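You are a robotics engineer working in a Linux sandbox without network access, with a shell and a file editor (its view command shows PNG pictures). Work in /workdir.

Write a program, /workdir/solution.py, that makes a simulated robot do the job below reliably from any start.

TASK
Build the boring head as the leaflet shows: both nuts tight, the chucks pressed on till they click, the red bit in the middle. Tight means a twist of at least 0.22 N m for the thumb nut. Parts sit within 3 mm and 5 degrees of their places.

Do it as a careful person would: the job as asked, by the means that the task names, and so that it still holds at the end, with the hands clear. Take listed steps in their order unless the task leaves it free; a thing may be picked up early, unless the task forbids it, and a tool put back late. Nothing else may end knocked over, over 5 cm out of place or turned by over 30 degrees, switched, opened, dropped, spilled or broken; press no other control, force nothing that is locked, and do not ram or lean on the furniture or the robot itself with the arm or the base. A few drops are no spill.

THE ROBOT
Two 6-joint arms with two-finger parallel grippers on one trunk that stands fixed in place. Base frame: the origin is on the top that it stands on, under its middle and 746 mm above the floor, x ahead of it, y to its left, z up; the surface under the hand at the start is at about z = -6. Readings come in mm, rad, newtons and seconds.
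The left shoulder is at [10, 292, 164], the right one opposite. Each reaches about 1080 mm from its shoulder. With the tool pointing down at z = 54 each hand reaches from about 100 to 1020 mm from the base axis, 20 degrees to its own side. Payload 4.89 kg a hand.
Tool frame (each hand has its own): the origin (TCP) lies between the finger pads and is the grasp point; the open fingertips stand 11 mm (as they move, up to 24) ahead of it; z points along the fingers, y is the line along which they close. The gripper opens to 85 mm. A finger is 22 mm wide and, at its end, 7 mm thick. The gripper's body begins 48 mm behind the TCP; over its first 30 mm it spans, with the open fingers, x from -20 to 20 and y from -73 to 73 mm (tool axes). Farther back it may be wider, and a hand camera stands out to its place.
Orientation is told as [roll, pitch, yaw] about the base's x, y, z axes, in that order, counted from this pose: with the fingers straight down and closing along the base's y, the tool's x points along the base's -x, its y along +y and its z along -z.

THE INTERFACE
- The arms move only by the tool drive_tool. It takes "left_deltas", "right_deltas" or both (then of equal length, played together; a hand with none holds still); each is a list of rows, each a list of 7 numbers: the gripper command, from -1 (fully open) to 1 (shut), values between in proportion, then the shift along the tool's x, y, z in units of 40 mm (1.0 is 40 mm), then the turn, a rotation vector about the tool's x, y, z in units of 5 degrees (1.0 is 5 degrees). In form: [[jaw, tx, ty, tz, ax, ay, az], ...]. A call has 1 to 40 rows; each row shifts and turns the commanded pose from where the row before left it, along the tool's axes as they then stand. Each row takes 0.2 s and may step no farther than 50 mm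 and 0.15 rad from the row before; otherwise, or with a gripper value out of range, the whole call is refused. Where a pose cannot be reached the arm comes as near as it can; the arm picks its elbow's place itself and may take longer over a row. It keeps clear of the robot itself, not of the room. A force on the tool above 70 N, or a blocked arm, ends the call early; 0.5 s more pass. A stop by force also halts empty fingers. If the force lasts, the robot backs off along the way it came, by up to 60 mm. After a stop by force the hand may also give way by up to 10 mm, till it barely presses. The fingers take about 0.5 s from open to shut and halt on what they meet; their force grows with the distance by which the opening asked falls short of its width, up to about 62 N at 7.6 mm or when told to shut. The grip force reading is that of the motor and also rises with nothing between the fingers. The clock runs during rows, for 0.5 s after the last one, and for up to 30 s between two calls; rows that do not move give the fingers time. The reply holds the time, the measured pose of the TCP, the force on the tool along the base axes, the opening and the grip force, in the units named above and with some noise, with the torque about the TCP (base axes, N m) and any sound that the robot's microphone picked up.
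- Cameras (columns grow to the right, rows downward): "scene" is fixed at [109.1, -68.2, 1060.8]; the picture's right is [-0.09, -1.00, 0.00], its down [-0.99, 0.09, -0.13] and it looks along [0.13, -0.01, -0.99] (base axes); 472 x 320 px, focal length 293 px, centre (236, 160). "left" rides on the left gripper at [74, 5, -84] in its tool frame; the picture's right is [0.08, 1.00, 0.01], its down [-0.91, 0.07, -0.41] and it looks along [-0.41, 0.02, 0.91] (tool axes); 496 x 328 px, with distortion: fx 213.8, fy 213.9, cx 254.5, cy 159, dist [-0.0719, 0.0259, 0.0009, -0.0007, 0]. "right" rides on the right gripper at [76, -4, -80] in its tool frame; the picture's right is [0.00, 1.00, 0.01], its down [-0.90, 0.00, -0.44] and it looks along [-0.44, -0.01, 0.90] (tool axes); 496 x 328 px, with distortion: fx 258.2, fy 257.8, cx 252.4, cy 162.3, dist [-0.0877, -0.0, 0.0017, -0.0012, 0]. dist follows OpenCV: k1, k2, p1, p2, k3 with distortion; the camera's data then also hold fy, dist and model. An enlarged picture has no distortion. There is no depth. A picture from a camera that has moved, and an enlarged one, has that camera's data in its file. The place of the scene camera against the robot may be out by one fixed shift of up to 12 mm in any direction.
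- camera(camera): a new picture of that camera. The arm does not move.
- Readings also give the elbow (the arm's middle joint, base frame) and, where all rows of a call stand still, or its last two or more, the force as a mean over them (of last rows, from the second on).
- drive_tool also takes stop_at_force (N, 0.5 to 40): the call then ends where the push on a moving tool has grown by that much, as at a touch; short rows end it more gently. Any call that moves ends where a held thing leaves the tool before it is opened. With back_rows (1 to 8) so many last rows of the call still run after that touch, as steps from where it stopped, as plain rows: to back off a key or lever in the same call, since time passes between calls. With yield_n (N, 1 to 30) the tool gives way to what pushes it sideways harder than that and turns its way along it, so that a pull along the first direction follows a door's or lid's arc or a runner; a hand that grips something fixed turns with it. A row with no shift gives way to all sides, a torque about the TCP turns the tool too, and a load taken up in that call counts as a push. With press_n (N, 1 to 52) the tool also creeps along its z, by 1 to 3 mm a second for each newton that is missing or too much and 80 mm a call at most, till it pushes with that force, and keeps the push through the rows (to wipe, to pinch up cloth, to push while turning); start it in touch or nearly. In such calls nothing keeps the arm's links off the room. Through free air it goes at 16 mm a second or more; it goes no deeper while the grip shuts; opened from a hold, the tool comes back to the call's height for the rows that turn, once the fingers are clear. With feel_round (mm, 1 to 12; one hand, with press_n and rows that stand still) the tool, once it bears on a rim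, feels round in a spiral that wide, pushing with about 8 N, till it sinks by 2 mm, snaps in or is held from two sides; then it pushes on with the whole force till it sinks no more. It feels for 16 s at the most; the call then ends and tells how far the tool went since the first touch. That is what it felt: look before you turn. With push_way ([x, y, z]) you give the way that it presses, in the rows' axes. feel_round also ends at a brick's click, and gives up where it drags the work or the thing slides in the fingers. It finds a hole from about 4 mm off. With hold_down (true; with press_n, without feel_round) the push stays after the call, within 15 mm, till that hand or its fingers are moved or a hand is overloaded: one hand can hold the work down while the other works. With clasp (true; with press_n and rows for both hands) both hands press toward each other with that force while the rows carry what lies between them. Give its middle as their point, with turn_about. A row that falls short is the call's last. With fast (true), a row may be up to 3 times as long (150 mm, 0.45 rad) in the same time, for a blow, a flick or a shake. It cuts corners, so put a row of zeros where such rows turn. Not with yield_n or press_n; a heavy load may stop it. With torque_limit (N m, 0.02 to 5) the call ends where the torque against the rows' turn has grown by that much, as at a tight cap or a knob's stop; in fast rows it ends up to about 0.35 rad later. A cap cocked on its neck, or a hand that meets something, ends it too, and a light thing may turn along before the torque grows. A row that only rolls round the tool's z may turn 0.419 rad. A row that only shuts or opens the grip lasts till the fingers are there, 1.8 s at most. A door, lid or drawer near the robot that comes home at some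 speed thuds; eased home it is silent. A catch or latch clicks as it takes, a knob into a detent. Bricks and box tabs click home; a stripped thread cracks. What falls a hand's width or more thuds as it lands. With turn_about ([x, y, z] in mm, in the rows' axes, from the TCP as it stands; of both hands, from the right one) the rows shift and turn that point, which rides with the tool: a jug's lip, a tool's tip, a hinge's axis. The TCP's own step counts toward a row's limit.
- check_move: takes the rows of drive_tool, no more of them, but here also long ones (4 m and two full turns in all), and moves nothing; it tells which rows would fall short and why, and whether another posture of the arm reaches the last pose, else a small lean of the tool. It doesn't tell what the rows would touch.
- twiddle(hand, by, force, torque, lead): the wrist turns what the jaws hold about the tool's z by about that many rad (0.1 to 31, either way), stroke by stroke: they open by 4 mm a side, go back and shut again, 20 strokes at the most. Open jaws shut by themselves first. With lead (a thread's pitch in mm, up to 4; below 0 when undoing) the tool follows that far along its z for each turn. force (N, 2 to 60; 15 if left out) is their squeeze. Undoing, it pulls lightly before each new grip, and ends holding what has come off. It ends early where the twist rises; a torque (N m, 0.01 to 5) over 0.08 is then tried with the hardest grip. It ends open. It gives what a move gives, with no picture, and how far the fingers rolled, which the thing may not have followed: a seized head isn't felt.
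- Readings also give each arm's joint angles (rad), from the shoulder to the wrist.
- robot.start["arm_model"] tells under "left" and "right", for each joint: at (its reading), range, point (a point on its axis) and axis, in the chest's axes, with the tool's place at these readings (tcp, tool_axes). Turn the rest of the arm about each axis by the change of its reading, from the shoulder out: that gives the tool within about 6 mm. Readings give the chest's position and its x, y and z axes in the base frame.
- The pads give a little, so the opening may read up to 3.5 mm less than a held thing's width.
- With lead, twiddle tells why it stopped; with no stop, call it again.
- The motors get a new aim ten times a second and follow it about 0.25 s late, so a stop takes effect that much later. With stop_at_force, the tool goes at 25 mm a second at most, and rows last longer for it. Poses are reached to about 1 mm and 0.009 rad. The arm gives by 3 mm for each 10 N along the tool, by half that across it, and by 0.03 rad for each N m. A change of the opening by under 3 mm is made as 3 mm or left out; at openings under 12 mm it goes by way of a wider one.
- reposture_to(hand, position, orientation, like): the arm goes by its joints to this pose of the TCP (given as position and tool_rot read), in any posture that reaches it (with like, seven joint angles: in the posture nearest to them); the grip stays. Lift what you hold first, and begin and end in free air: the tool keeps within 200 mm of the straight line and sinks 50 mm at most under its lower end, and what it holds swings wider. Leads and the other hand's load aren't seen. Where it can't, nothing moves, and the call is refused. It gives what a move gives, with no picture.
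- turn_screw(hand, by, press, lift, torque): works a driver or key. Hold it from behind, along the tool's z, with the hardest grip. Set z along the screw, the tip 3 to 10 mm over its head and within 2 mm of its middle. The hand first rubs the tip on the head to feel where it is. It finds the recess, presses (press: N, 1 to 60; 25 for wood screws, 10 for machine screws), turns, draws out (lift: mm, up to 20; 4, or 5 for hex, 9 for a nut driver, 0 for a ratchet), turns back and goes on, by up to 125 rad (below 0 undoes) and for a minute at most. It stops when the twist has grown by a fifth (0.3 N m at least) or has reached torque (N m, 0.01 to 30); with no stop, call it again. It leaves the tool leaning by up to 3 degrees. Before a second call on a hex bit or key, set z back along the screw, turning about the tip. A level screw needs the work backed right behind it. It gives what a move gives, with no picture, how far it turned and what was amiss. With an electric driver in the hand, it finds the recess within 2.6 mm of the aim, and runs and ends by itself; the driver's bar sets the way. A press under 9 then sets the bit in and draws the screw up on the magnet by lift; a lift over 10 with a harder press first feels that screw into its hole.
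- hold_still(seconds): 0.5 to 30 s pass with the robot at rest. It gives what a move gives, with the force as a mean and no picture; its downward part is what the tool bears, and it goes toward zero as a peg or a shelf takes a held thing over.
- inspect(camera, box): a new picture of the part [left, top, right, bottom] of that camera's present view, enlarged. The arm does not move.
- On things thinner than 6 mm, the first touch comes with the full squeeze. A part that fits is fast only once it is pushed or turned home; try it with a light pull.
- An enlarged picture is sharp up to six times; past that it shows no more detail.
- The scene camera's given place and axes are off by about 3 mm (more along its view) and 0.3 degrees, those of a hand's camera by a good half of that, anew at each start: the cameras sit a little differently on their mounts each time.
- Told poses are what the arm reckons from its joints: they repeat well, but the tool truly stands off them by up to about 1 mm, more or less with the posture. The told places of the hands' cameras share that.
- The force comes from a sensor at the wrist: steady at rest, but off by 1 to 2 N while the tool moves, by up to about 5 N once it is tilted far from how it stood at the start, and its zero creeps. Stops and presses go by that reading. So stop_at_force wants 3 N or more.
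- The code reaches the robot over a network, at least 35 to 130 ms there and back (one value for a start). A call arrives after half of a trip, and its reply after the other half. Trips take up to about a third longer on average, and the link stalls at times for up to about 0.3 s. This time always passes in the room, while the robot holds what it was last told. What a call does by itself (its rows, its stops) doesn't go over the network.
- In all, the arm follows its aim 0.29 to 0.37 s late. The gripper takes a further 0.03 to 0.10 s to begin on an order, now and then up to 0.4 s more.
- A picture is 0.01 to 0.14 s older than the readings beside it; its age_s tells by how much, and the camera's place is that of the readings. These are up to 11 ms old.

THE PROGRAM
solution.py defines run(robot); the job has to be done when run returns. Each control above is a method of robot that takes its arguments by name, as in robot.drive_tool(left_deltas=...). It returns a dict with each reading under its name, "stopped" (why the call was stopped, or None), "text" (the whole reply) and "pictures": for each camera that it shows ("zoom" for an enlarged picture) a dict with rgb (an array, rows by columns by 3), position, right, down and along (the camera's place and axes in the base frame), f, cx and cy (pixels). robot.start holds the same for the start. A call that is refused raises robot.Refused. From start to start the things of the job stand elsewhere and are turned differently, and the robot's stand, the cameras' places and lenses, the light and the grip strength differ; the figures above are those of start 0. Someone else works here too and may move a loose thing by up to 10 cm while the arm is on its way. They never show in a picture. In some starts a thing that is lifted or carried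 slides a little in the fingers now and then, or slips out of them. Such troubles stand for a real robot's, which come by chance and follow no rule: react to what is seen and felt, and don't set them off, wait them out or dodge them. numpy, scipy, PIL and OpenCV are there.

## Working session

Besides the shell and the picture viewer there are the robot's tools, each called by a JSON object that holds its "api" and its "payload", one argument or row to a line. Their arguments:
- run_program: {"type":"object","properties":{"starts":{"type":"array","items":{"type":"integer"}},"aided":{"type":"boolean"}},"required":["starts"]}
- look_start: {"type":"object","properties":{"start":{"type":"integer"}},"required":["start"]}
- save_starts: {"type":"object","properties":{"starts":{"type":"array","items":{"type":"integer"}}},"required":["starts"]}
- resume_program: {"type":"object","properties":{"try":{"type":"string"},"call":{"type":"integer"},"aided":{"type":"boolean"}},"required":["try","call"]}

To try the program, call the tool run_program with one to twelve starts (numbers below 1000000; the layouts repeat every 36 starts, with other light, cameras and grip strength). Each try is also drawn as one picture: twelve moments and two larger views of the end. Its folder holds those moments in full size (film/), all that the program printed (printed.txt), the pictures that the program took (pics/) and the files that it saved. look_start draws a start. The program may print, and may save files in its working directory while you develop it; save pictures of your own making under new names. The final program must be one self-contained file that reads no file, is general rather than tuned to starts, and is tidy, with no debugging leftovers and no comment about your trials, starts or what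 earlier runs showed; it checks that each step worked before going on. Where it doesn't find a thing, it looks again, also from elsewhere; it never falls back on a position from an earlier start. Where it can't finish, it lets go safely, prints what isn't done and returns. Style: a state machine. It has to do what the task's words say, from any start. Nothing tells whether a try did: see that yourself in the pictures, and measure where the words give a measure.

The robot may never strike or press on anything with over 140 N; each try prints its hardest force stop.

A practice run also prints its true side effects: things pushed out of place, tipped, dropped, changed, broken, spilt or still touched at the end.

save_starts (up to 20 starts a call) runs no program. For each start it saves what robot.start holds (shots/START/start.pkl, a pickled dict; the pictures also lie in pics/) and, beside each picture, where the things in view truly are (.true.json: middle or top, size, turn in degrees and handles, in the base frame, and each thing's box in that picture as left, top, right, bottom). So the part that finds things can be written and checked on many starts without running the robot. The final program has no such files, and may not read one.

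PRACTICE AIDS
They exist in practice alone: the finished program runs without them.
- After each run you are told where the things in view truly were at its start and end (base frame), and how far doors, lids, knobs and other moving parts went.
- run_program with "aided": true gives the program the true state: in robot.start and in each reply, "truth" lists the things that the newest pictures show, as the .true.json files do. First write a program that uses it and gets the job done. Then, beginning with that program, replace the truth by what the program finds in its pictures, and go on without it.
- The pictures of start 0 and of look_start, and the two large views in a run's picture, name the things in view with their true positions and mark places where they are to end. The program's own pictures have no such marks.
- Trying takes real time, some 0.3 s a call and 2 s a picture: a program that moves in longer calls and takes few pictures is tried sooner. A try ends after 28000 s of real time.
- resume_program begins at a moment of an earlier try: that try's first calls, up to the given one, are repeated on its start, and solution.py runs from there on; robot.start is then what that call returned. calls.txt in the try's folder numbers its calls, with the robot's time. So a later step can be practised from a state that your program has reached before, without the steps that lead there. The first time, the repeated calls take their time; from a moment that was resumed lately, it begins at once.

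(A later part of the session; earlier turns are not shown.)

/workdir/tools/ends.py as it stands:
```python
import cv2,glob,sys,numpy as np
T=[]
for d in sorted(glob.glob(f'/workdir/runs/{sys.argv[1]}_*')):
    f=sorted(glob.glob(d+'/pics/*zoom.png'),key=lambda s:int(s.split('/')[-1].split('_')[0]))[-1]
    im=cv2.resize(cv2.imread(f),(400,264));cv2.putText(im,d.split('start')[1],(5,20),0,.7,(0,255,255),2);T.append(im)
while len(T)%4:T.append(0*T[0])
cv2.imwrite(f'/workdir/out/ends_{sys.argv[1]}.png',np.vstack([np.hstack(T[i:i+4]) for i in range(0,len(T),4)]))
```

View /workdir/out/both_041.png

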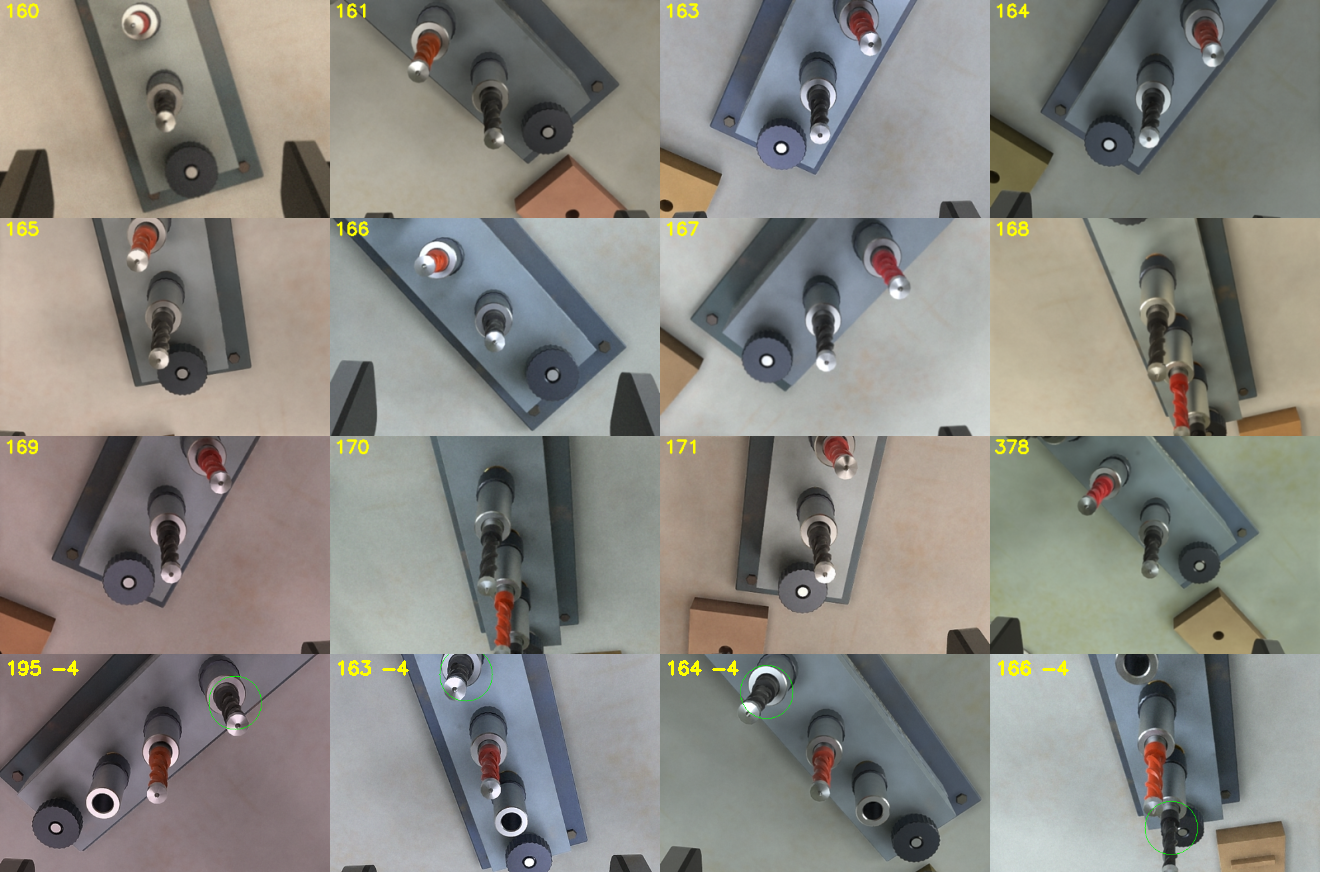

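{"api": "run_program", "payload": {
  "starts": [172,173,174,175,176,177,178,179,180,181,182,183]
}}

```text
start 172: the program ran to its end; ended at 1973 s after 926 calls; force stops 0; side effects: none; picture: runs/042_start172/film.png
truly, at the start (base frame, mm): ball bearing middle [292.0, 178.0, 5.0], turned -22.0 degrees; geared spindle middle [456.0, 337.0, 25.0], turned -157.0 degrees; ball bearing middle [519.0, -120.0, 5.0], turned -65.0 degrees; geared spindle middle [488.0, 153.0, 29.0], turned -141.0 degrees; ball bearing middle [459.0, 307.0, 5.0], turned 161.0 degrees; geared spindle middle [94.0, 238.0, 29.0], turned -36.0 degrees; black dowel bit middle [312.0, -384.0, 36.0], turned -97.0 degrees; red dowel bit middle [321.0, -309.0, 36.0], turned -97.0 degrees; gear cover middle [399.0, -25.0, 13.0], turned -96.0 degrees; thick washer middle [328.0, -221.0, 27.0], turned -99.0 degrees; thick washer middle [327.0, -263.0, 27.0], turned -97.0 degrees; quick chuck middle [207.0, 159.0, 9.0], turned -66.0 degrees; quick chuck middle [204.0, -8.0, 9.0], turned -168.0 degrees; quick chuck middle [206.0, -148.0, 9.0], turned 19.0 degrees; thumb nut middle [94.0, 52.0, 7.0], turned -158.0 degrees; thumb nut middle [171.0, -106.0, 7.0], turned -49.0 degrees
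truly, at the end (base frame, mm): geared spindle middle [302.0, -63.0, 52.0], turned -154.0 degrees; ball bearing middle [307.0, -26.0, 28.0], turned -48.0 degrees; geared spindle middle [312.0, 11.0, 52.0], turned -153.0 degrees; ball bearing middle [302.0, -63.0, 28.0], turned 169.0 degrees; black dowel bit middle [312.0, 11.0, 119.0], turned -5.0 degrees; red dowel bit middle [307.0, -26.0, 119.0], turned -88.0 degrees; black dowel bit middle [302.0, -63.0, 119.0], turned -2.0 degrees; gear cover middle [306.0, -26.0, 42.0], turned -97.0 degrees; thick washer middle [296.0, -107.0, 58.0], turned -107.0 degrees; thick washer middle [317.0, 56.0, 58.0], turned -104.0 degrees; quick chuck middle [312.0, 11.0, 83.0], turned 105.0 degrees; quick chuck middle [302.0, -63.0, 83.0], turned -45.0 degrees; quick chuck middle [307.0, -26.0, 83.0], turned -90.0 degrees; thumb nut middle [317.0, 56.0, 67.0], turned -96.0 degrees; thumb nut middle [296.0, -108.0, 67.0], turned -14.0 degrees
The bearing at -38 mm is seated.
The bearing at +0 mm is seated.
The bearing at +38 mm is seated.
The spindle at +38 mm is seated.
The spindle at +0 mm is seated.
PICK: the spindle has slipped from the fingers
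The spindle at -38 mm is seated.
The cover at +0 mm is seated.
The washer at -83 mm is seated.
The washer at +83 mm is seated.
The nut at -83 mm is seated.
PICK: the nut has slipped from the fingers
The nut at +83 mm is seated.
LAY_DOWN: the chuck has slipped from the fingers
LAY_DOWN: the chuck has slipped from the fingers
The chuck at -38 mm is seated.
The chuck at +0 mm is seated.
The chuck at +38 mm is seated.
The black bit at -38 mm is seated.
The red bit at +0 mm is seated.
The black bit at +38 mm is seated.

start 173: the program ran to its end; ended at 1699 s after 735 calls; force stops 0; side effects: none; picture: runs/042_start173/film.png
truly, at the start (base frame, mm): ball bearing middle [165.0, 40.0, 5.0], turned -22.0 degrees; geared spindle middle [274.0, 313.0, 30.0], turned 78.0 degrees; ball bearing middle [344.0, 484.0, 5.0], turned 161.0 degrees; geared spindle middle [437.0, 289.0, 30.0], turned 65.0 degrees; ball bearing middle [139.0, 234.0, 5.0], turned -137.0 degrees; gear cover middle [382.0, 66.0, 14.0], turned -96.0 degrees; quick chuck middle [423.0, -125.0, 9.0], turned 143.0 degrees; quick chuck middle [194.0, -152.0, 9.0], turned -119.0 degrees; quick chuck middle [132.0, -248.0, 9.0], turned 98.0 degrees; thumb nut middle [434.0, 236.0, 7.0], turned -96.0 degrees; thumb nut middle [246.0, 373.0, 7.0], turned -104.0 degrees; head leaflet middle [613.0, 66.0, 131.0], turned -90.0 degrees
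truly, at the end (base frame, mm): geared spindle middle [283.0, 77.0, 55.0], turned 68.0 degrees; black dowel bit middle [281.0, 38.0, 124.0], turned -54.0 degrees; red dowel bit middle [283.0, 77.0, 124.0], turned -8.0 degrees; black dowel bit middle [286.0, 116.0, 124.0], turned -83.0 degrees; gear cover middle [283.0, 77.0, 43.0], turned -94.0 degrees; thick washer middle [288.0, 162.0, 60.0], turned -110.0 degrees; quick chuck middle [281.0, 38.0, 87.0], turned -34.0 degrees; quick chuck middle [283.0, 77.0, 87.0], turned 48.0 degrees; quick chuck middle [286.0, 116.0, 87.0], turned -55.0 degrees; thumb nut middle [278.0, -9.0, 70.0], turned 134.0 degrees; thumb nut middle [289.0, 163.0, 70.0], turned -171.0 degrees
The bearing at -39 mm is seated.
The bearing at +0 mm is seated.
The bearing at +39 mm is seated.
The spindle at +39 mm is seated.
The spindle at +0 mm is seated.
The spindle at -39 mm is seated.
The cover at +0 mm is seated.
The washer at -86 mm is seated.
The washer at +86 mm is seated.
The nut at -86 mm is seated.
The nut at +86 mm is seated.
The chuck at -39 mm is seated.
The chuck at +0 mm is seated.
LAY_DOWN: the chuck has slipped from the fingers
The chuck at +39 mm is seated.
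The black bit at -39 mm is seated.
The red bit at +0 mm is seated.
The black bit at +39 mm is seated.

start 174: the program ran to its end; ended at 1841 s after 814 calls; force stops 0; side effects: none; picture: runs/042_start174/film.png
truly, at the start (base frame, mm): ball bearing middle [154.0, -133.0, 5.0], turned -118.0 degrees; geared spindle middle [447.0, 171.0, 16.0], turned -100.0 degrees; ball bearing middle [462.0, 140.0, 5.0], turned -173.0 degrees; geared spindle middle [156.0, 197.0, 32.0], turned 22.0 degrees; ball bearing middle [235.0, 307.0, 5.0], turned -53.0 degrees; geared spindle middle [445.0, 262.0, 16.0], turned -37.0 degrees; black dowel bit middle [301.0, -286.0, 40.0], turned -94.0 degrees; red dowel bit middle [298.0, -329.0, 40.0], turned -94.0 degrees; black dowel bit middle [295.0, -372.0, 40.0], turned -94.0 degrees; gear cover middle [403.0, -54.0, 15.0], turned -74.0 degrees; thick washer middle [311.0, -183.0, 30.0], turned -97.0 degrees; thick washer middle [305.0, -233.0, 30.0], turned -94.0 degrees; quick chuck middle [450.0, -212.0, 9.0], turned 67.0 degrees; quick chuck middle [202.0, 352.0, 9.0], turned 167.0 degrees; quick chuck middle [442.0, -282.0, 9.0], turned 6.0 degrees; thumb nut middle [190.0, 39.0, 7.0], turned -161.0 degrees
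truly, at the end (base frame, mm): geared spindle middle [273.0, -2.0, 59.0], turned -26.0 degrees; ball bearing middle [273.0, -2.0, 31.0], turned 157.0 degrees; geared spindle middle [270.0, -45.0, 59.0], turned 73.0 degrees; black dowel bit middle [270.0, -45.0, 135.0], turned -83.0 degrees; red dowel bit middle [273.0, -2.0, 135.0], turned -84.0 degrees; black dowel bit middle [275.0, 41.0, 135.0], turned -87.0 degrees; gear cover middle [273.0, -2.0, 47.0], turned -94.0 degrees; thick washer middle [266.0, -97.0, 65.0], turned -114.0 degrees; quick chuck middle [273.0, -2.0, 94.0], turned -64.0 degrees; quick chuck middle [270.0, -45.0, 94.0], turned -154.0 degrees; quick chuck middle [276.0, 41.0, 94.0], turned -57.0 degrees; thumb nut middle [266.0, -97.0, 76.0], turned 158.0 degrees; thumb nut middle [280.0, 92.0, 76.0], turned 47.0 degrees
The bearing at -43 mm is seated.
The bearing at +0 mm is seated.
The bearing at +43 mm is seated.
The spindle at +43 mm is seated.
The spindle at +0 mm is seated.
The spindle at -43 mm is seated.
The cover at +0 mm is seated.
The washer at -95 mm is seated.
The washer at +95 mm is seated.
The nut at -95 mm is seated.
The nut at +95 mm is seated.
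The chuck at -43 mm is seated.
The chuck at +0 mm is seated.
The chuck at +43 mm is seated.
The black bit at -43 mm is seated.
The red bit at +0 mm is seated.
The black bit at +43 mm is seated.

start 175: the program ran to its end; ended at 1526 s after 703 calls; force stops 0; side effects: none; picture: runs/042_start175/film.png
truly, at the start (base frame, mm): ball bearing middle [448.0, 382.0, 3.0], turned 37.0 degrees; geared spindle middle [122.0, 162.0, 30.0], turned -7.0 degrees; ball bearing middle [160.0, -114.0, 3.0], turned 72.0 degrees; geared spindle middle [382.0, 405.0, 26.0], turned 51.0 degrees; ball bearing middle [202.0, 177.0, 3.0], turned -98.0 degrees; geared spindle middle [130.0, 26.0, 30.0], turned 84.0 degrees; black dowel bit middle [315.0, -338.0, 38.0], turned -90.0 degrees; red dowel bit middle [315.0, -296.0, 38.0], turned -90.0 degrees; black dowel bit middle [315.0, -254.0, 38.0], turned -90.0 degrees; gear cover middle [386.0, 20.0, 13.0], turned 92.0 degrees; thick washer middle [314.0, -159.0, 27.0], turned -92.0 degrees; thick washer middle [315.0, -202.0, 27.0], turned -90.0 degrees; quick chuck middle [372.0, 299.0, 8.0], turned -49.0 degrees; quick chuck middle [441.0, -105.0, 8.0], turned -124.0 degrees; quick chuck middle [435.0, 252.0, 8.0], turned -150.0 degrees; thumb nut middle [63.0, -131.0, 6.0], turned -36.0 degrees
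truly, at the end (base frame, mm): ball bearing middle [266.0, -16.0, 29.0], turned -90.0 degrees; geared spindle middle [266.0, -15.0, 56.0], turned -57.0 degrees; black dowel bit middle [266.0, 69.0, 130.0], turned -75.0 degrees; red dowel bit middle [266.0, 27.0, 130.0], turned -15.0 degrees; black dowel bit middle [265.0, -15.0, 130.0], turned -15.0 degrees; gear cover middle [265.0, 27.0, 44.0], turned 90.0 degrees; thick washer middle [266.0, -66.0, 62.0], turned 88.0 degrees; quick chuck middle [266.0, -15.0, 90.0], turned 59.0 degrees; quick chuck middle [266.0, 27.0, 90.0], turned 66.0 degrees; quick chuck middle [266.0, 68.0, 90.0], turned 69.0 degrees; thumb nut middle [265.0, -66.0, 72.0], turned -97.0 degrees; thumb nut middle [265.0, 119.0, 72.0], turned -130.0 degrees
The bearing at -42 mm is seated.
The bearing at +0 mm is seated.
The bearing at +42 mm is seated.
The spindle at +42 mm is seated.
The spindle at +0 mm is seated.
The spindle at -42 mm is seated.
The cover at +0 mm is seated.
The washer at -92 mm is seated.
The washer at +92 mm is seated.
The nut at -92 mm is seated.
The nut at +92 mm is seated.
The chuck at -42 mm is seated.
The chuck at +0 mm is seated.
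The chuck at +42 mm is seated.
The black bit at -42 mm is seated.
The red bit at +0 mm is seated.
The black bit at +42 mm is seated.

start 176: the program ran to its end; ended at 1517 s after 737 calls; force stops 0; side effects: none; picture: runs/042_start176/film.png
truly, at the start (base frame, mm): ball bearing middle [232.0, 58.0, -3.0], turned 171.0 degrees; geared spindle middle [238.0, 332.0, 25.0], turned 173.0 degrees; ball bearing middle [449.0, 95.0, -3.0], turned 172.0 degrees; geared spindle middle [269.0, 181.0, 25.0], turned -159.0 degrees; ball bearing middle [29.0, 72.0, -3.0], turned -175.0 degrees; geared spindle middle [175.0, -28.0, 25.0], turned -19.0 degrees; gear cover middle [460.0, -108.0, 7.0], turned 79.0 degrees; quick chuck middle [115.0, -162.0, 2.0], turned 26.0 degrees; quick chuck middle [372.0, -287.0, 2.0], turned 116.0 degrees; quick chuck middle [353.0, -119.0, 2.0], turned -67.0 degrees; thumb nut middle [381.0, -59.0, -1.0], turned 74.0 degrees; thumb nut middle [113.0, -10.0, -1.0], turned -65.0 degrees; head leaflet middle [652.0, -126.0, 124.0], turned -101.0 degrees
truly, at the end (base frame, mm): ball bearing middle [285.0, -54.0, 23.0], turned 146.0 degrees; black dowel bit middle [279.0, -96.0, 127.0], turned -95.0 degrees; red dowel bit middle [286.0, -54.0, 127.0], turned -49.0 degrees; black dowel bit middle [294.0, -11.0, 127.0], turned -49.0 degrees; gear cover middle [286.0, -53.0, 39.0], turned 80.0 degrees; quick chuck middle [286.0, -54.0, 86.0], turned 166.0 degrees; quick chuck middle [294.0, -11.0, 86.0], turned -48.0 degrees; quick chuck middle [279.0, -95.0, 86.0], turned 95.0 degrees; thumb nut middle [269.0, -146.0, 68.0], turned -104.0 degrees; thumb nut middle [302.0, 39.0, 68.0], turned 97.0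 degrees
The bearing at -43 mm is seated.
The bearing at +0 mm is seated.
The bearing at +43 mm is seated.
The spindle at +43 mm is seated.
The spindle at +0 mm is seated.
The spindle at -43 mm is seated.
The cover at +0 mm is seated.
The washer at -95 mm is seated.
The washer at +95 mm is seated.
The nut at -95 mm is seated.
The nut at +95 mm is seated.
The chuck at -43 mm is seated.
The chuck at +0 mm is seated.
The chuck at +43 mm is seated.
The black bit at -43 mm is seated.
The red bit at +0 mm is seated.
The black bit at +43 mm is seated.

start 177: the program ran to its end; ended at 2624 s after 1821 calls; force stops 0; side effects: none; picture: runs/042_start177/film.png
truly, at the start (base frame, mm): ball bearing middle [425.0, -67.0, 3.0], turned 80.0 degrees; geared spindle middle [313.0, 542.0, 28.0], turned -27.0 degrees; ball bearing middle [173.0, 330.0, 3.0], turned 92.0 degrees; geared spindle middle [170.0, 161.0, 28.0], turned 75.0 degrees; ball bearing middle [171.0, -14.0, 3.0], turned 5.0 degrees; geared spindle middle [153.0, 243.0, 28.0], turned 50.0 degrees; black dowel bit middle [331.0, -268.0, 35.0], turned -89.0 degrees; red dowel bit middle [331.0, -229.0, 35.0], turned -89.0 degrees; gear cover middle [467.0, 116.0, 12.0], turned -101.0 degrees; thick washer middle [328.0, -100.0, 25.0], turned -89.0 degrees; thick washer middle [336.0, -139.0, 26.0], turned -85.0 degrees; quick chuck middle [176.0, 76.0, 7.0], turned 55.0 degrees; quick chuck middle [246.0, -59.0, 7.0], turned -174.0 degrees; quick chuck middle [466.0, 305.0, 7.0], turned 106.0 degrees; thumb nut middle [132.0, -58.0, 5.0], turned 2.0 degrees; head leaflet middle [648.0, 28.0, 121.0], turned -87.0 degrees
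truly, at the end (base frame, mm): ball bearing middle [275.0, 90.0, 26.0], turned 126.0 degrees; geared spindle middle [313.0, 542.0, 28.0], turned -27.0 degrees; ball bearing middle [122.0, 339.0, 3.0], turned 94.0 degrees; geared spindle middle [170.0, 161.0, 28.0], turned 75.0 degrees; ball bearing middle [276.0, 50.0, 27.0], turned -9.0 degrees; geared spindle middle [153.0, 243.0, 28.0], turned 50.0 degrees; black dowel bit middle [331.0, -268.0, 35.0], turned -89.0 degrees; red dowel bit middle [331.0, -229.0, 35.0], turned -89.0 degrees; black dowel bit middle [330.0, -189.0, 35.0], turned -89.0 degrees; gear cover middle [467.0, 116.0, 12.0], turned -101.0 degrees; thick washer middle [328.0, -100.0, 25.0], turned -89.0 degrees; thick washer middle [336.0, -139.0, 26.0], turned -85.0 degrees; quick chuck middle [176.0, 76.0, 7.0], turned 55.0 degrees; quick chuck middle [246.0, -59.0, 7.0], turned -174.0 degrees; quick chuck middle [466.0, 305.0, 7.0], turned 106.0 degrees; thumb nut middle [132.0, -58.0, 5.0], turned 2.0 degrees
e it was sent (stopped in row 12 (left hand): the arm was blocked (arm near the robot's body); the commanded pose is now the measured one)
APPROACH: the right hand did not get where it was sent (stopped in row 4 (right hand): the arm was blocked (hand on the robot's body); the commanded pose is now the measured one)
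APPROACH: the left hand did not get where it was sent (stopped in row 12 (left hand): the arm was blocked (arm near the robot's body); the commanded pose is now the measured one)
APPROACH: the right hand did not get where it was sent (stopped in row 3 (right hand): the arm was blocked (arm near the robot's body); the commanded pose is now the measured one)
APPROACH: the right hand did not get where it was sent (stopped in row 3 (right hand): the arm was blocked (arm near the robot's body); the commanded pose is now the measured one)
APPROACH: the left hand did not get where it was sent (stopped in row 12 (left hand): the arm was blocked (arm near the robot's body); the commanded pose is now the measured one)
APPROACH: the left hand did not get where it was sent (stopped in row 12 (left hand): the arm was blocked (arm near the robot's body); the commanded pose is now the measured one)
APPROACH: the right hand did not get where it was sent (stopped in row 4 (right hand): the arm was blocked (arm near the robot's body); the commanded pose is now the measured one)
APPROACH: the right hand did not get where it was sent (stopped in row 4 (right hand): the arm was blocked (hand on the robot's body); the commanded pose is now the measured one)
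APPROACH: the left hand did not get where it was sent (stopped in row 12 (left hand): the arm was blocked (arm near the robot's body); the commanded pose is now the measured one)
Not done: the bearing at +39 mm along the housing.
Not done: the spindle at +39 mm along the housing.
Not done: the spindle at +0 mm along the housing.
Not done: the spindle at -39 mm along the housing.
Not done: the cover at +0 mm along the housing.
Not done: the washer at -87 mm along the housing.
Not done: the washer at +87 mm along the housing.
Not done: the nut at -87 mm along the housing.
Not done: the nut at +87 mm along the housing.
Not done: the chuck at -39 mm along the housing.
Not done: the chuck at +0 mm along the housing.
Not done: the chuck at +39 mm along the housing.
Not done: the black bit at -39 mm along the housing.
Not done: the red bit at +0 mm along the housing.
Not done: the black bit at +39 mm along the housing.

start 178: the program ran to its end; ended at 1789 s after 814 calls; force stops 0; side effects: none; picture: runs/042_start178/film.png
truly, at the start (base frame, mm): ball bearing middle [96.0, 36.0, 2.0], turned -81.0 degrees; geared spindle middle [184.0, 83.0, 28.0], turned 103.0 degrees; ball bearing middle [452.0, 241.0, 2.0], turned -4.0 degrees; geared spindle middle [184.0, 302.0, 28.0], turned -32.0 degrees; ball bearing middle [366.0, -137.0, 2.0], turned -17.0 degrees; geared spindle middle [145.0, -161.0, 28.0], turned -104.0 degrees; black dowel bit middle [349.0, -381.0, 36.0], turned -91.0 degrees; red dowel bit middle [347.0, -464.0, 36.0], turned -91.0 degrees; black dowel bit middle [348.0, -422.0, 36.0], turned -91.0 degrees; gear cover middle [454.0, -7.0, 11.0], turned -76.0 degrees; thick washer middle [348.0, -285.0, 26.0], turned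 -89.0 degrees; thick washer middle [350.0, -329.0, 26.0], turned -91.0 degrees; quick chuck middle [243.0, -186.0, 6.0], turned -96.0 degrees; quick chuck middle [515.0, -238.0, 6.0], turned 168.0 degrees; quick chuck middle [301.0, 74.0, 6.0], turned -178.0 degrees; thumb nut middle [429.0, -193.0, 4.0], turned -144.0 degrees
truly, at the end (base frame, mm): ball bearing middle [306.0, -59.0, 27.0], turned -35.0 degrees; ball bearing middle [304.0, -141.0, 27.0], turned -63.0 degrees; black dowel bit middle [304.0, -141.0, 127.0], turned -3.0 degrees; red dowel bit middle [305.0, -100.0, 127.0], turned -3.0 degrees; black dowel bit middle [306.0, -58.0, 127.0], turned -46.0 degrees; gear cover middle [305.0, -100.0, 42.0], turned -91.0 degrees; thick washer middle [303.0, -191.0, 60.0], turned -62.0 degrees; thick washer middle [307.0, -8.0, 60.0], turned -48.0 degrees; quick chuck middle [305.0, -99.0, 88.0], turned 156.0 degrees; quick chuck middle [306.0, -59.0, 88.0], turned 95.0 degrees; quick chuck middle [304.0, -141.0, 88.0], turned 42.0 degrees; thumb nut middle [303.0, -191.0, 70.0], turned 141.0 degrees; thumb nut middle [307.0, -9.0, 70.0], turned 152.0 degrees
The bearing at -41 mm is seated.
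LAY_DOWN: the bearing has slipped from the fingers
The bearing at +0 mm is seated.
The bearing at +41 mm is seated.
The spindle at +41 mm is seated.
The spindle at +0 mm is seated.
PICK: the spindle has slipped from the fingers
The spindle at -41 mm is seated.
The cover at +0 mm is seated.
The washer at -91 mm is seated.
The washer at +91 mm is seated.
INSERT: the nut has slipped from the fingers
The nut at -91 mm is seated.
The nut at +91 mm is seated.
The chuck at -41 mm is seated.
The chuck at +0 mm is seated.
The chuck at +41 mm is seated.
The black bit at -41 mm is seated.
The red bit at +0 mm is seated.
The black bit at +41 mm is seated.

start 179: the program ran to its end; ended at 1696 s after 804 calls; force stops 0; side effects: none; picture: runs/042_start179/film.png
truly, at the start (base frame, mm): ball bearing middle [208.0, -18.0, -3.0], turned -124.0 degrees; geared spindle middle [475.0, 220.0, 21.0], turned 92.0 degrees; ball bearing middle [28.0, -185.0, -3.0], turned -62.0 degrees; geared spindle middle [72.0, -66.0, 21.0], turned -167.0 degrees; ball bearing middle [161.0, -157.0, -3.0], turned -27.0 degrees; geared spindle middle [203.0, 195.0, 21.0], turned 134.0 degrees; black dowel bit middle [295.0, -454.0, 29.0], turned -94.0 degrees; red dowel bit middle [292.0, -493.0, 29.0], turned -94.0 degrees; black dowel bit middle [290.0, -531.0, 29.0], turned -94.0 degrees; gear cover middle [394.0, -135.0, 6.0], turned 76.0 degrees; thick washer middle [301.0, -364.0, 19.0], turned -94.0 degrees; thick washer middle [298.0, -407.0, 19.0], turned -94.0 degrees; quick chuck middle [131.0, -230.0, 1.0], turned 37.0 degrees; quick chuck middle [232.0, -338.0, 1.0], turned 154.0 degrees; quick chuck middle [211.0, -408.0, 1.0], turned -111.0 degrees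; thumb nut middle [373.0, 257.0, -1.0], turned 2.0 degrees
truly, at the end (base frame, mm): geared spindle middle [261.0, -210.0, 45.0], turned 51.0 degrees; red dowel bit middle [264.0, -172.0, 113.0], turned 21.0 degrees; black dowel bit middle [266.0, -134.0, 113.0], turned -8.0 degrees; gear cover middle [263.0, -172.0, 34.0], turned 86.0 degrees; quick chuck middle [261.0, -210.0, 77.0], turned -146.0 degrees; quick chuck middle [264.0, -172.0, 77.0], turned -62.0 degrees; quick chuck middle [266.0, -134.0, 77.0], turned 105.0 degrees; thumb nut middle [269.0, -88.0, 60.0], turned -158.0 degrees; thumb nut middle [258.0, -256.0, 60.0], turned 136.0 degrees
The bearing at -38 mm is seated.
The bearing at +0 mm is seated.
The bearing at +38 mm is seated.
The spindle at +38 mm is seated.
The spindle at +0 mm is seated.
The spindle at -38 mm is seated.
The cover at +0 mm is seated.
The washer at -84 mm is seated.
The washer at +84 mm is seated.
The nut at -84 mm is seated.
The nut at +84 mm is seated.
The chuck at -38 mm is seated.
The chuck at +0 mm is seated.
The chuck at +38 mm is seated.
The black bit at -38 mm is seated.
The red bit at +0 mm is seated.
The black bit at +38 mm is seated.

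start 180: the program ran to its end; ended at 1660 s after 782 calls; force stops 0; side effects: none; picture: runs/042_start180/film.png
truly, at the start (base frame, mm): ball bearing middle [461.0, 129.0, -1.0], turned -87.0 degrees; geared spindle middle [256.0, 110.0, 24.0], turned 139.0 degrees; ball bearing middle [353.0, -212.0, -1.0], turned 156.0 degrees; geared spindle middle [388.0, -1.0, 24.0], turned -2.0 degrees; ball bearing middle [383.0, 301.0, -1.0], turned -122.0 degrees; geared spindle middle [437.0, -196.0, 24.0], turned 36.0 degrees; gear cover middle [490.0, -6.0, 8.0], turned 77.0 degrees; thick washer middle [297.0, -291.0, 21.0], turned -100.0 degrees; quick chuck middle [143.0, -160.0, 3.0], turned -123.0 degrees; quick chuck middle [180.0, -86.0, 3.0], turned -108.0 degrees; quick chuck middle [359.0, -312.0, 3.0], turned -71.0 degrees; thumb nut middle [190.0, 21.0, 1.0], turned -137.0 degrees; thumb nut middle [217.0, -252.0, 1.0], turned -1.0 degrees; head leaflet middle [625.0, -177.0, 137.0], turned -99.0 degrees
truly, at the end (base frame, mm): ball bearing middle [282.0, -95.0, 22.0], turned -143.0 degrees; ball bearing middle [276.0, -133.0, 22.0], turned 161.0 degrees; geared spindle middle [290.0, -58.0, 47.0], turned -22.0 degrees; ball bearing middle [289.0, -58.0, 22.0], turned 138.0 degrees; geared spindle middle [276.0, -133.0, 47.0], turned 46.0 degrees; black dowel bit middle [276.0, -132.0, 114.0], turned -96.0 degrees; red dowel bit middle [282.0, -95.0, 114.0], turned -96.0 degrees; black dowel bit middle [289.0, -59.0, 114.0], turned -66.0 degrees; gear cover middle [283.0, -95.0, 36.0], turned 79.0 degrees; quick chuck middle [282.0, -95.0, 78.0], turned 148.0 degrees; quick chuck middle [276.0, -133.0, 78.0],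 turned 105.0 degrees; quick chuck middle [290.0, -58.0, 78.0], turned 95.0 degrees; thumb nut middle [267.0, -178.0, 62.0], turned 109.0 degrees; thumb nut middle [297.0, -13.0, 62.0], turned -47.0 degrees
PICK: the fingers shut to 0.0 mm, which is not the bearing's width
The bearing at -38 mm is seated.
The bearing at +0 mm is seated.
The bearing at +38 mm is seated.
The spindle at +38 mm is seated.
The spindle at +0 mm is seated.
The spindle at -38 mm is seated.
The cover at +0 mm is seated.
The washer at -84 mm is seated.
The washer at +84 mm is seated.
The nut at -84 mm is seated.
The nut at +84 mm is seated.
The chuck at -38 mm is seated.
The chuck at +0 mm is seated.
The chuck at +38 mm is seated.
The black bit at -38 mm is seated.
The red bit at +0 mm is seated.
The black bit at +38 mm is seated.

start 181: the program ran to its end; ended at 1604 s after 799 calls; force stops 0; side effects: none; picture: runs/042_start181/film.png
truly, at the start (base frame, mm): ball bearing middle [415.0, -121.0, 4.0], turned -107.0 degrees; geared spindle middle [153.0, 254.0, 31.0], turned 16.0 degrees; geared spindle middle [371.0, 287.0, 15.0], turned 44.0 degrees; ball bearing middle [259.0, 457.0, 4.0], turned 41.0 degrees; geared spindle middle [187.0, -34.0, 31.0], turned -25.0 degrees; black dowel bit middle [369.0, -263.0, 39.0], turned -79.0 degrees; red dowel bit middle [386.0, -348.0, 39.0], turned -79.0 degrees; black dowel bit middle [378.0, -305.0, 39.0], turned -79.0 degrees; gear cover middle [394.0, 44.0, 14.0], turned 82.0 degrees; thick washer middle [353.0, -167.0, 28.0], turned -72.0 degrees; thick washer middle [359.0, -210.0, 29.0], turned -79.0 degrees; quick chuck middle [274.0, -233.0, 8.0], turned 82.0 degrees; quick chuck middle [175.0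, -275.0, 8.0], turned -150.0 degrees; quick chuck middle [509.0, -218.0, 8.0], turned -142.0 degrees; thumb nut middle [140.0, 189.0, 6.0], turned -156.0 degrees; thumb nut middle [442.0, -164.0, 6.0], turned 55.0 degrees
truly, at the end (base frame, mm): ball bearing middle [265.0, 2.0, 30.0], turned -96.0 degrees; black dowel bit middle [274.0, -40.0, 134.0], turned -68.0 degrees; red dowel bit middle [265.0, 2.0, 134.0], turned -67.0 degrees; black dowel bit middle [257.0, 44.0, 134.0], turned 22.0 degrees; gear cover middle [265.0, 2.0, 46.0], turned 101.0 degrees; thick washer middle [284.0, -91.0, 64.0], turned -87.0 degrees; quick chuck middle [274.0, -40.0, 93.0], turned -87.0 degrees; quick chuck middle [265.0, 2.0, 93.0], turned 124.0 degrees; quick chuck middle [257.0, 44.0, 93.0], turned 138.0 degrees; thumb nut middle [284.0, -91.0, 75.0], turned -2.0 degrees; thumb nut middle [246.0, 95.0, 75.0], turned -63.0 degrees
The bearing at -43 mm is seated.
The bearing at +0 mm is seated.
The bearing at +43 mm is seated.
The spindle at +43 mm is seated.
The spindle at +0 mm is seated.
The spindle at -43 mm is seated.
The cover at +0 mm is seated.
The washer at -95 mm is seated.
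The washer at +95 mm is seated.
The nut at -95 mm is seated.
The nut at +95 mm is seated.
The chuck at -43 mm is seated.
The chuck at +0 mm is seated.
The chuck at +43 mm is seated.
The black bit at -43 mm is seated.
The red bit at +0 mm is seated.
The black bit at +43 mm is seated.

start 182: the program ran to its end; ended at 2298 s after 1161 calls; force stops 0; side effects: none; picture: runs/042_start182/film.png
truly, at the start (base frame, mm): geared spindle middle [492.0, 395.0, 22.0], turned 82.0 degrees; ball bearing middle [416.0, -88.0, -2.0], turned -43.0 degrees; geared spindle middle [110.0, 131.0, 22.0], turned 152.0 degrees; ball bearing middle [417.0, 413.0, -2.0], turned 137.0 degrees; geared spindle middle [125.0, 201.0, 22.0], turned -87.0 degrees; gear cover middle [523.0, 152.0, 7.0], turned 59.0 degrees; quick chuck middle [230.0, 196.0, 2.0], turned 167.0 degrees; quick chuck middle [399.0, 47.0, 2.0], turned -6.0 degrees; quick chuck middle [490.0, -152.0, 2.0], turned -67.0 degrees; thumb nut middle [245.0, 273.0, 0.0], turned -67.0 degrees; thumb nut middle [399.0, -23.0, 0.0], turned -154.0 degrees; head leaflet middle [674.0, -67.0, 116.0], turned -102.0 degrees
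truly, at the end (base frame, mm): geared spindle middle [307.0, -20.0, 46.0], turned -20.0 degrees; ball bearing middle [307.0, -20.0, 21.0], turned 126.0 degrees; black dowel bit middle [307.0, -20.0, 113.0], turned -93.0 degrees; red dowel bit middle [313.0, 17.0, 113.0], turned 12.0 degrees; black dowel bit middle [319.0, 54.0, 113.0], turned -93.0 degrees; gear cover middle [313.0, 17.0, 35.0], turned 81.0 degrees; thick washer middle [326.0, 99.0, 51.0], turned -19.0 degrees; quick chuck middle [313.0, 17.0, 77.0], turned 120.0 degrees; quick chuck middle [307.0, -20.0, 77.0], turned -69.0 degrees; quick chuck middle [319.0, 54.0, 77.0], turned 13.0 degrees; thumb nut middle [326.0, 99.0, 61.0], turned 90.0 degrees; thumb nut middle [299.0, -65.0, 61.0], turned 13.0 degrees
The bearing at -38 mm is seated.
The bearing at +0 mm is seated.
The bearing at +38 mm is seated.
The spindle at +38 mm is seated.
The spindle at +0 mm is seated.
The spindle at -38 mm is seated.
The cover at +0 mm is seated.
The washer at -83 mm is seated.
INSERT: the washer has slipped from the fingers
The washer at +83 mm is seated.
The nut at -83 mm is seated.
The nut at +83 mm is seated.
The chuck at -38 mm is seated.
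PICK: the chuck has slipped from the fingers
LAY_DOWN: the chuck has slipped from the fingers
PICK: the chuck has slipped from the fingers
The chuck at +0 mm is seated.
PICK: the chuck has slipped from the fingers
The chuck at +38 mm is seated.
The black bit at -38 mm is seated.
The red bit at +0 mm is seated.
The black bit at +38 mm is seated.

start 183: the program ran to its end; ended at 1859 s after 857 calls; force stops 0; side effects: none; picture: runs/042_start183/film.png
truly, at the start (base frame, mm): geared spindle middle [119.0, 140.0, 25.0], turned -59.0 degrees; ball bearing middle [495.0, 78.0, 1.0], turned -82.0 degrees; geared spindle middle [511.0, 202.0, 25.0], turned -1.0 degrees; geared spindle middle [200.0, 162.0, 25.0], turned -16.0 degrees; black dowel bit middle [343.0, -276.0, 33.0], turned -95.0 degrees; gear cover middle [443.0, -168.0, 10.0], turned -116.0 degrees; thick washer middle [353.0, -190.0, 23.0], turned -97.0 degrees; thick washer middle [348.0, -229.0, 23.0], turned -95.0 degrees; quick chuck middle [208.0, -157.0, 5.0], turned 143.0 degrees; quick chuck middle [272.0, -139.0, 5.0], turned 131.0 degrees; quick chuck middle [380.0, -508.0, 5.0], turned 167.0 degrees; thumb nut middle [121.0, 57.0, 3.0], turned 129.0 degrees; thumb nut middle [196.0, -63.0, 3.0], turned 147.0 degrees; head leaflet middle [642.0, -62.0, 138.0], turned -93.0 degrees
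truly, at the end (base frame, mm): ball bearing middle [315.0, -31.0, 24.0], turned -117.0 degrees; geared spindle middle [320.0, 6.0, 49.0], turned -5.0 degrees; black dowel bit middle [323.0, 44.0, 116.0], turned 4.0 degrees; red dowel bit middle [319.0, 6.0, 116.0], turned -86.0 degrees; black dowel bit middle [315.0, -32.0, 116.0], turned -25.0 degrees; gear cover middle [320.0, 6.0, 38.0], turned -95.0 degrees; thick washer middle [312.0, -77.0, 54.0], turned -117.0 degrees; thick washer middle [328.0, 90.0, 54.0], turned -100.0 degrees; quick chuck middle [320.0, 6.0, 80.0], turned -174.0 degrees; quick chuck middle [315.0, -32.0, 80.0], turned 154.0 degrees; quick chuck middle [323.0, 44.0, 80.0], turned -13.0 degrees; thumb nut middle [327.0, 90.0, 64.0], turned -101.0 degrees; thumb nut middle [312.0, -77.0, 64.0], turned -67.0 degrees
The bearing at -38 mm is seated.
The bearing at +0 mm is seated.
The bearing at +38 mm is seated.
The spindle at +38 mm is seated.
The spindle at +0 mm is seated.
The spindle at -38 mm is seated.
The cover at +0 mm is seated.
The washer at -84 mm is seated.
The washer at +84 mm is seated.
The nut at -84 mm is seated.
The nut at +84 mm is seated.
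The chuck at -38 mm is seated.
The chuck at +0 mm is seated.
The chuck at +38 mm is seated.
The black bit at -38 mm is seated.
The red bit at +0 mm is seated.
The black bit at +38 mm is seated.
```

```bash
cd /workdir && cmp solution.py out/final_039.py && echo same && export OMP_NUM_THREADS=1 OPENBLAS_NUM_THREADS=1 && python3 tools/ends.py 042; ls out/ends_042.png; cat runs/042_start177/printed.txt; wc -l solution.py src/*.py
```

```text
same
out/ends_042.png
The bearing at -39 mm is seated.
The bearing at +0 mm is seated.
APPROACH: the left hand did not get where it was sent (stopped in row 12 (left hand): the arm was blocked (arm near the robot's body); the commanded pose is now the measured one)
APPROACH: the right hand did not get where it was sent (stopped in row 3 (right hand): the arm was blocked (hand on the robot's body); the commanded pose is now the measured one)
APPROACH: the right hand did not get where it was sent (stopped in row 4 (right hand): the arm was blocked (hand on the robot's body); the commanded pose is now the measured one)
APPROACH: the left hand did not get where it was sent (stopped in row 12 (left hand): the arm was blocked (arm near the robot's body); the commanded pose is now the measured one)
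APPROACH: the left hand did not get where it was sent (stopped in row 12 (left hand): the arm was blocked (arm near the robot's body); the commanded pose is now the measured one)
APPROACH: the right hand did not get where it was sent (stopped in row 3 (right hand): the arm was blocked (arm near the robot's body); the commanded pose is now the measured one)
APPROACH: the right hand did not get where it was sent (stopped in row 4 (right hand): the arm was blocked (hand on the robot's body); the commanded pose is now the measured one)
APPROACH: the left hand did not get where it was sent (stopped in row 12 (left hand): the arm was blocked (arm near the robot's body); the commanded pose is now the measured one)
APPROACH: the right hand did not get where it was sent (stopped in row 4 (right hand): the arm was blocked (hand on the robot's body); the commanded pose is now the measured one)
APPROACH: the left hand did not get where it was sent (stopped in row 12 (left hand): the arm was blocked (arm near the robot's body); the commanded pose is now the measured one)
APPROACH: the left hand did not get where it was sent (stopped in row 12 (left hand): the arm was blocked (arm near the robot's body); the commanded pose is now the measured one)
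APPROACH: the right hand did not get where it was sent (stopped in row 4 (right hand): the arm was blocked (hand on the robot's body); the commanded pose is now the measured one)
APPROACH: the left hand did not get where it was sent (stopped in row 12 (left hand): the arm was blocked (arm near the robot's body); the commanded pose is now the measured one)
APPROACH: the right hand did not get where it was sent (stopped in row 3 (right hand): the arm was blocked (arm near the robot's body); the commanded pose is now the measured one)
APPROACH: the right hand did not get where it was sent (stopped in row 3 (right hand): the arm was blocked (arm near the robot's body); the commanded pose is now the measured one)
APPROACH: the left hand did not get where it was sent (stopped in row 12 (left hand): the arm was blocked (arm near the robot's body); the commanded pose is now the measured one)
APPROACH: the left hand did not get where it was sent (stopped in row 12 (left hand): the arm was blocked (arm near the robot's body); the commanded pose is now the measured one)
APPROACH: the right hand did not get where it was sent (stopped in row 4 (right hand): the arm was blocked (arm near the robot's body); the commanded pose is now the measured one)
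APPROACH: the right hand did not get where it was sent (stopped in row 4 (right hand): the arm was blocked (hand on the robot's body); the commanded pose is now the measured one)
APPROACH: the left hand did not get where it was sent (stopped in row 12 (left hand): the arm was blocked (arm near the robot's body); the commanded pose is now the measured one)
Not done: the bearing at +39 mm along the housing.
Not done: the spindle at +39 mm along the housing.
Not done: the spindle at +0 mm along the housing.
Not done: the spindle at -39 mm along the housing.
Not done: the cover at +0 mm along the housing.
Not done: the washer at -87 mm along the housing.
Not done: the washer at +87 mm along the housing.
Not done: the nut at -87 mm along the housing.
Not done: the nut at +87 mm along the housing.
Not done: the chuck at -39 mm along the housing.
Not done: the chuck at +0 mm along the housing.
Not done: the chuck at +39 mm along the housing.
Not done: the black bit at -39 mm along the housing.
Not done: the red bit at +0 mm along the housing.
Not done: the black bit at +39 mm along the housing.
  1964 solution.py
    17 src/00_head.py
   261 src/10_geometry.py
    91 src/20_models.py
    77 src/22_tables.py
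    81 src/25_robot.py
   261 src/30_vision.py
   254 src/35_scene.py
   144 src/40_arm.py
   340 src/50_planning.py
   438 src/60_job.py
    69 src/90_dev.py
  3997 total
```

```bash
cd /workdir && ls runs/042_start177 runs/042_start177/film; ls runs/042_start177/pics | head -80; cat runs/042_start177/calls.txt | cut -c1-220 | head -150
```

```text
runs/042_start177:
calls.txt
film
film.png
pics
printed.txt
solution.py

runs/042_start177/film:
00_0s.png
01_81s.png
02_160s.png
03_251s.png
04_415s.png
05_647s.png
06_891s.png
07_1162s.png
08_1430s.png
09_1765s.png
10_2180s.png
11_2624s.png
000_left.json
000_left.png
000_right.json
000_right.png
000_scene.json
000_scene.png
001_left.json
001_left.png
002_right.json
002_right.png
010_zoom.json
010_zoom.png
011_zoom.json
011_zoom.png
012_zoom.json
012_zoom.png
013_zoom.json
013_zoom.png
017_zoom.json
017_zoom.png
018_zoom.json
018_zoom.png
019_zoom.json
019_zoom.png
020_zoom.json
020_zoom.png
023_zoom.json
023_zoom.png
024_zoom.json
024_zoom.png
025_zoom.json
025_zoom.png
026_zoom.json
026_zoom.png
032_zoom.json
032_zoom.png
033_zoom.json
033_zoom.png
034_zoom.json
034_zoom.png
035_zoom.json
035_zoom.png
039_zoom.json
039_zoom.png
040_zoom.json
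040_zoom.png
041_zoom.json
041_zoom.png
042_zoom.json
042_zoom.png
045_zoom.json
045_zoom.png
046_zoom.json
046_zoom.png
047_zoom.json
047_zoom.png
048_zoom.json
048_zoom.png
053_zoom.json
053_zoom.png
056_zoom.json
056_zoom.png
060_zoom.json
060_zoom.png
063_zoom.json
063_zoom.png
067_zoom.json
067_zoom.png
070_zoom.json
070_zoom.png
085_zoom.json
085_zoom.png
088_zoom.json
088_zoom.png
092_zoom.json
092_zoom.png
095_zoom.json
095_zoom.png
099_zoom.json
099_zoom.png
1 0.1 s camera
2 0.3 s camera
3 2.0 s drive_tool
4 3.4 s drive_tool
5 3.5 s check_move
6 7.1 s drive_tool
7 7.2 s check_move
8 9.8 s drive_tool
9 9.9 s inspect
10 10.0 s inspect
11 10.1 s inspect
12 10.2 s inspect
13 10.5 s check_move
14 14.1 s drive_tool
15 14.2 s inspect
16 14.4 s inspect
17 14.5 s inspect
18 14.6 s inspect
19 14.8 s check_move
20 17.2 s drive_tool
21 17.3 s inspect
22 17.5 s inspect
23 17.6 s inspect
24 17.8 s inspect
25 17.9 s check_move
26 21.7 s drive_tool
27 21.8 s check_move
28 24.2 s drive_tool
29 24.3 s inspect
30 24.5 s inspect
31 24.6 s inspect
32 24.8 s inspect
33 24.9 s check_move
34 28.5 s drive_tool
35 28.6 s inspect
36 28.8 s inspect
37 28.9 s inspect
38 29.1 s inspect
39 29.2 s check_move
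40 31.9 s drive_tool
41 32.1 s inspect
42 32.2 s inspect
43 32.4 s inspect
44 32.5 s inspect
45 59.2 s check_move
46 66.9 s drive_tool
47 67.0 s inspect
48 67.2 s check_move
49 70.0 s drive_tool
50 70.1 s inspect
51 70.2 s check_move
52 73.0 s drive_tool
53 73.1 s inspect
54 73.3 s check_move
55 76.4 s drive_tool
56 76.5 s inspect
57 76.7 s check_move
58 81.3 s drive_tool
59 81.5 s inspect
60 81.6 s check_move
61 84.1 s drive_tool
62 84.3 s inspect
63 84.7 s check_move
64 86.0 s drive_tool
65 87.5 s drive_tool
66 90.2 s drive_tool
67 91.1 s drive_tool
68 92.7 s drive_tool
69 92.8 s check_move
70 99.2 s drive_tool
71 99.4 s check_move
72 105.7 s drive_tool
73 105.8 s inspect
74 106.0 s check_move
75 108.7 s drive_tool
76 108.8 s inspect
77 109.0 s check_move
78 111.9 s drive_tool
79 112.1 s inspect
80 112.3 s check_move
81 115.4 s drive_tool
82 115.5 s inspect
83 115.7 s check_move
84 118.6 s drive_tool
85 118.7 s inspect
86 118.9 s check_move
87 121.5 s drive_tool
88 121.6 s inspect
89 122.1 s check_move
90 123.4 s drive_tool
91 124.9 s drive_tool
92 127.6 s drive_tool
93 128.5 s drive_tool
94 130.1 s drive_tool
95 160.2 s check_move
96 165.0 s drive_tool
97 165.1 s inspect
98 165.3 s check_move
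99 167.3 s drive_tool
100 167.4 s inspect
101 168.3 s check_move
102 169.7 s drive_tool
103 169.8 s inspect
104 170.7 s check_move
105 172.1 s drive_tool
106 175.6 s drive_tool
107 176.9 s drive_tool
108 178.5 s drive_tool
109 178.6 s check_move
110 179.8 s drive_tool
111 180.1 s check_move
112 182.0 s drive_tool
113 183.2 s drive_tool
114 185.9 s drive_tool
115 189.1 s drive_tool
116 190.6 s drive_tool
117 191.9 s drive_tool
118 192.2 s check_move
119 193.5 s drive_tool
120 194.8 s drive_tool
121 197.5 s drive_tool
122 198.5 s drive_tool
123 201.7 s drive_tool
124 202.6 s drive_tool
125 204.2 s drive_tool
126 205.3 s drive_tool
127 206.7 s drive_tool
128 206.8 s inspect
129 207.8 s check_move
130 210.8 s drive_tool
131 210.9 s inspect
132 211.1 s check_move
133 213.0 s drive_tool
134 213.2 s inspect
135 213.9 s check_move
136 215.3 s drive_tool
137 215.4 s inspect
138 216.3 s check_move
139 217.4 s drive_tool
140 220.9 s drive_tool
141 222.3 s drive_tool
142 223.9 s drive_tool
143 224.1 s check_move
144 225.3 s drive_tool
145 225.5 s check_move
146 228.2 s drive_tool
147 229.4 s drive_tool
148 232.1 s drive_tool
149 235.2 s drive_tool
150 236.8 s drive_tool
```

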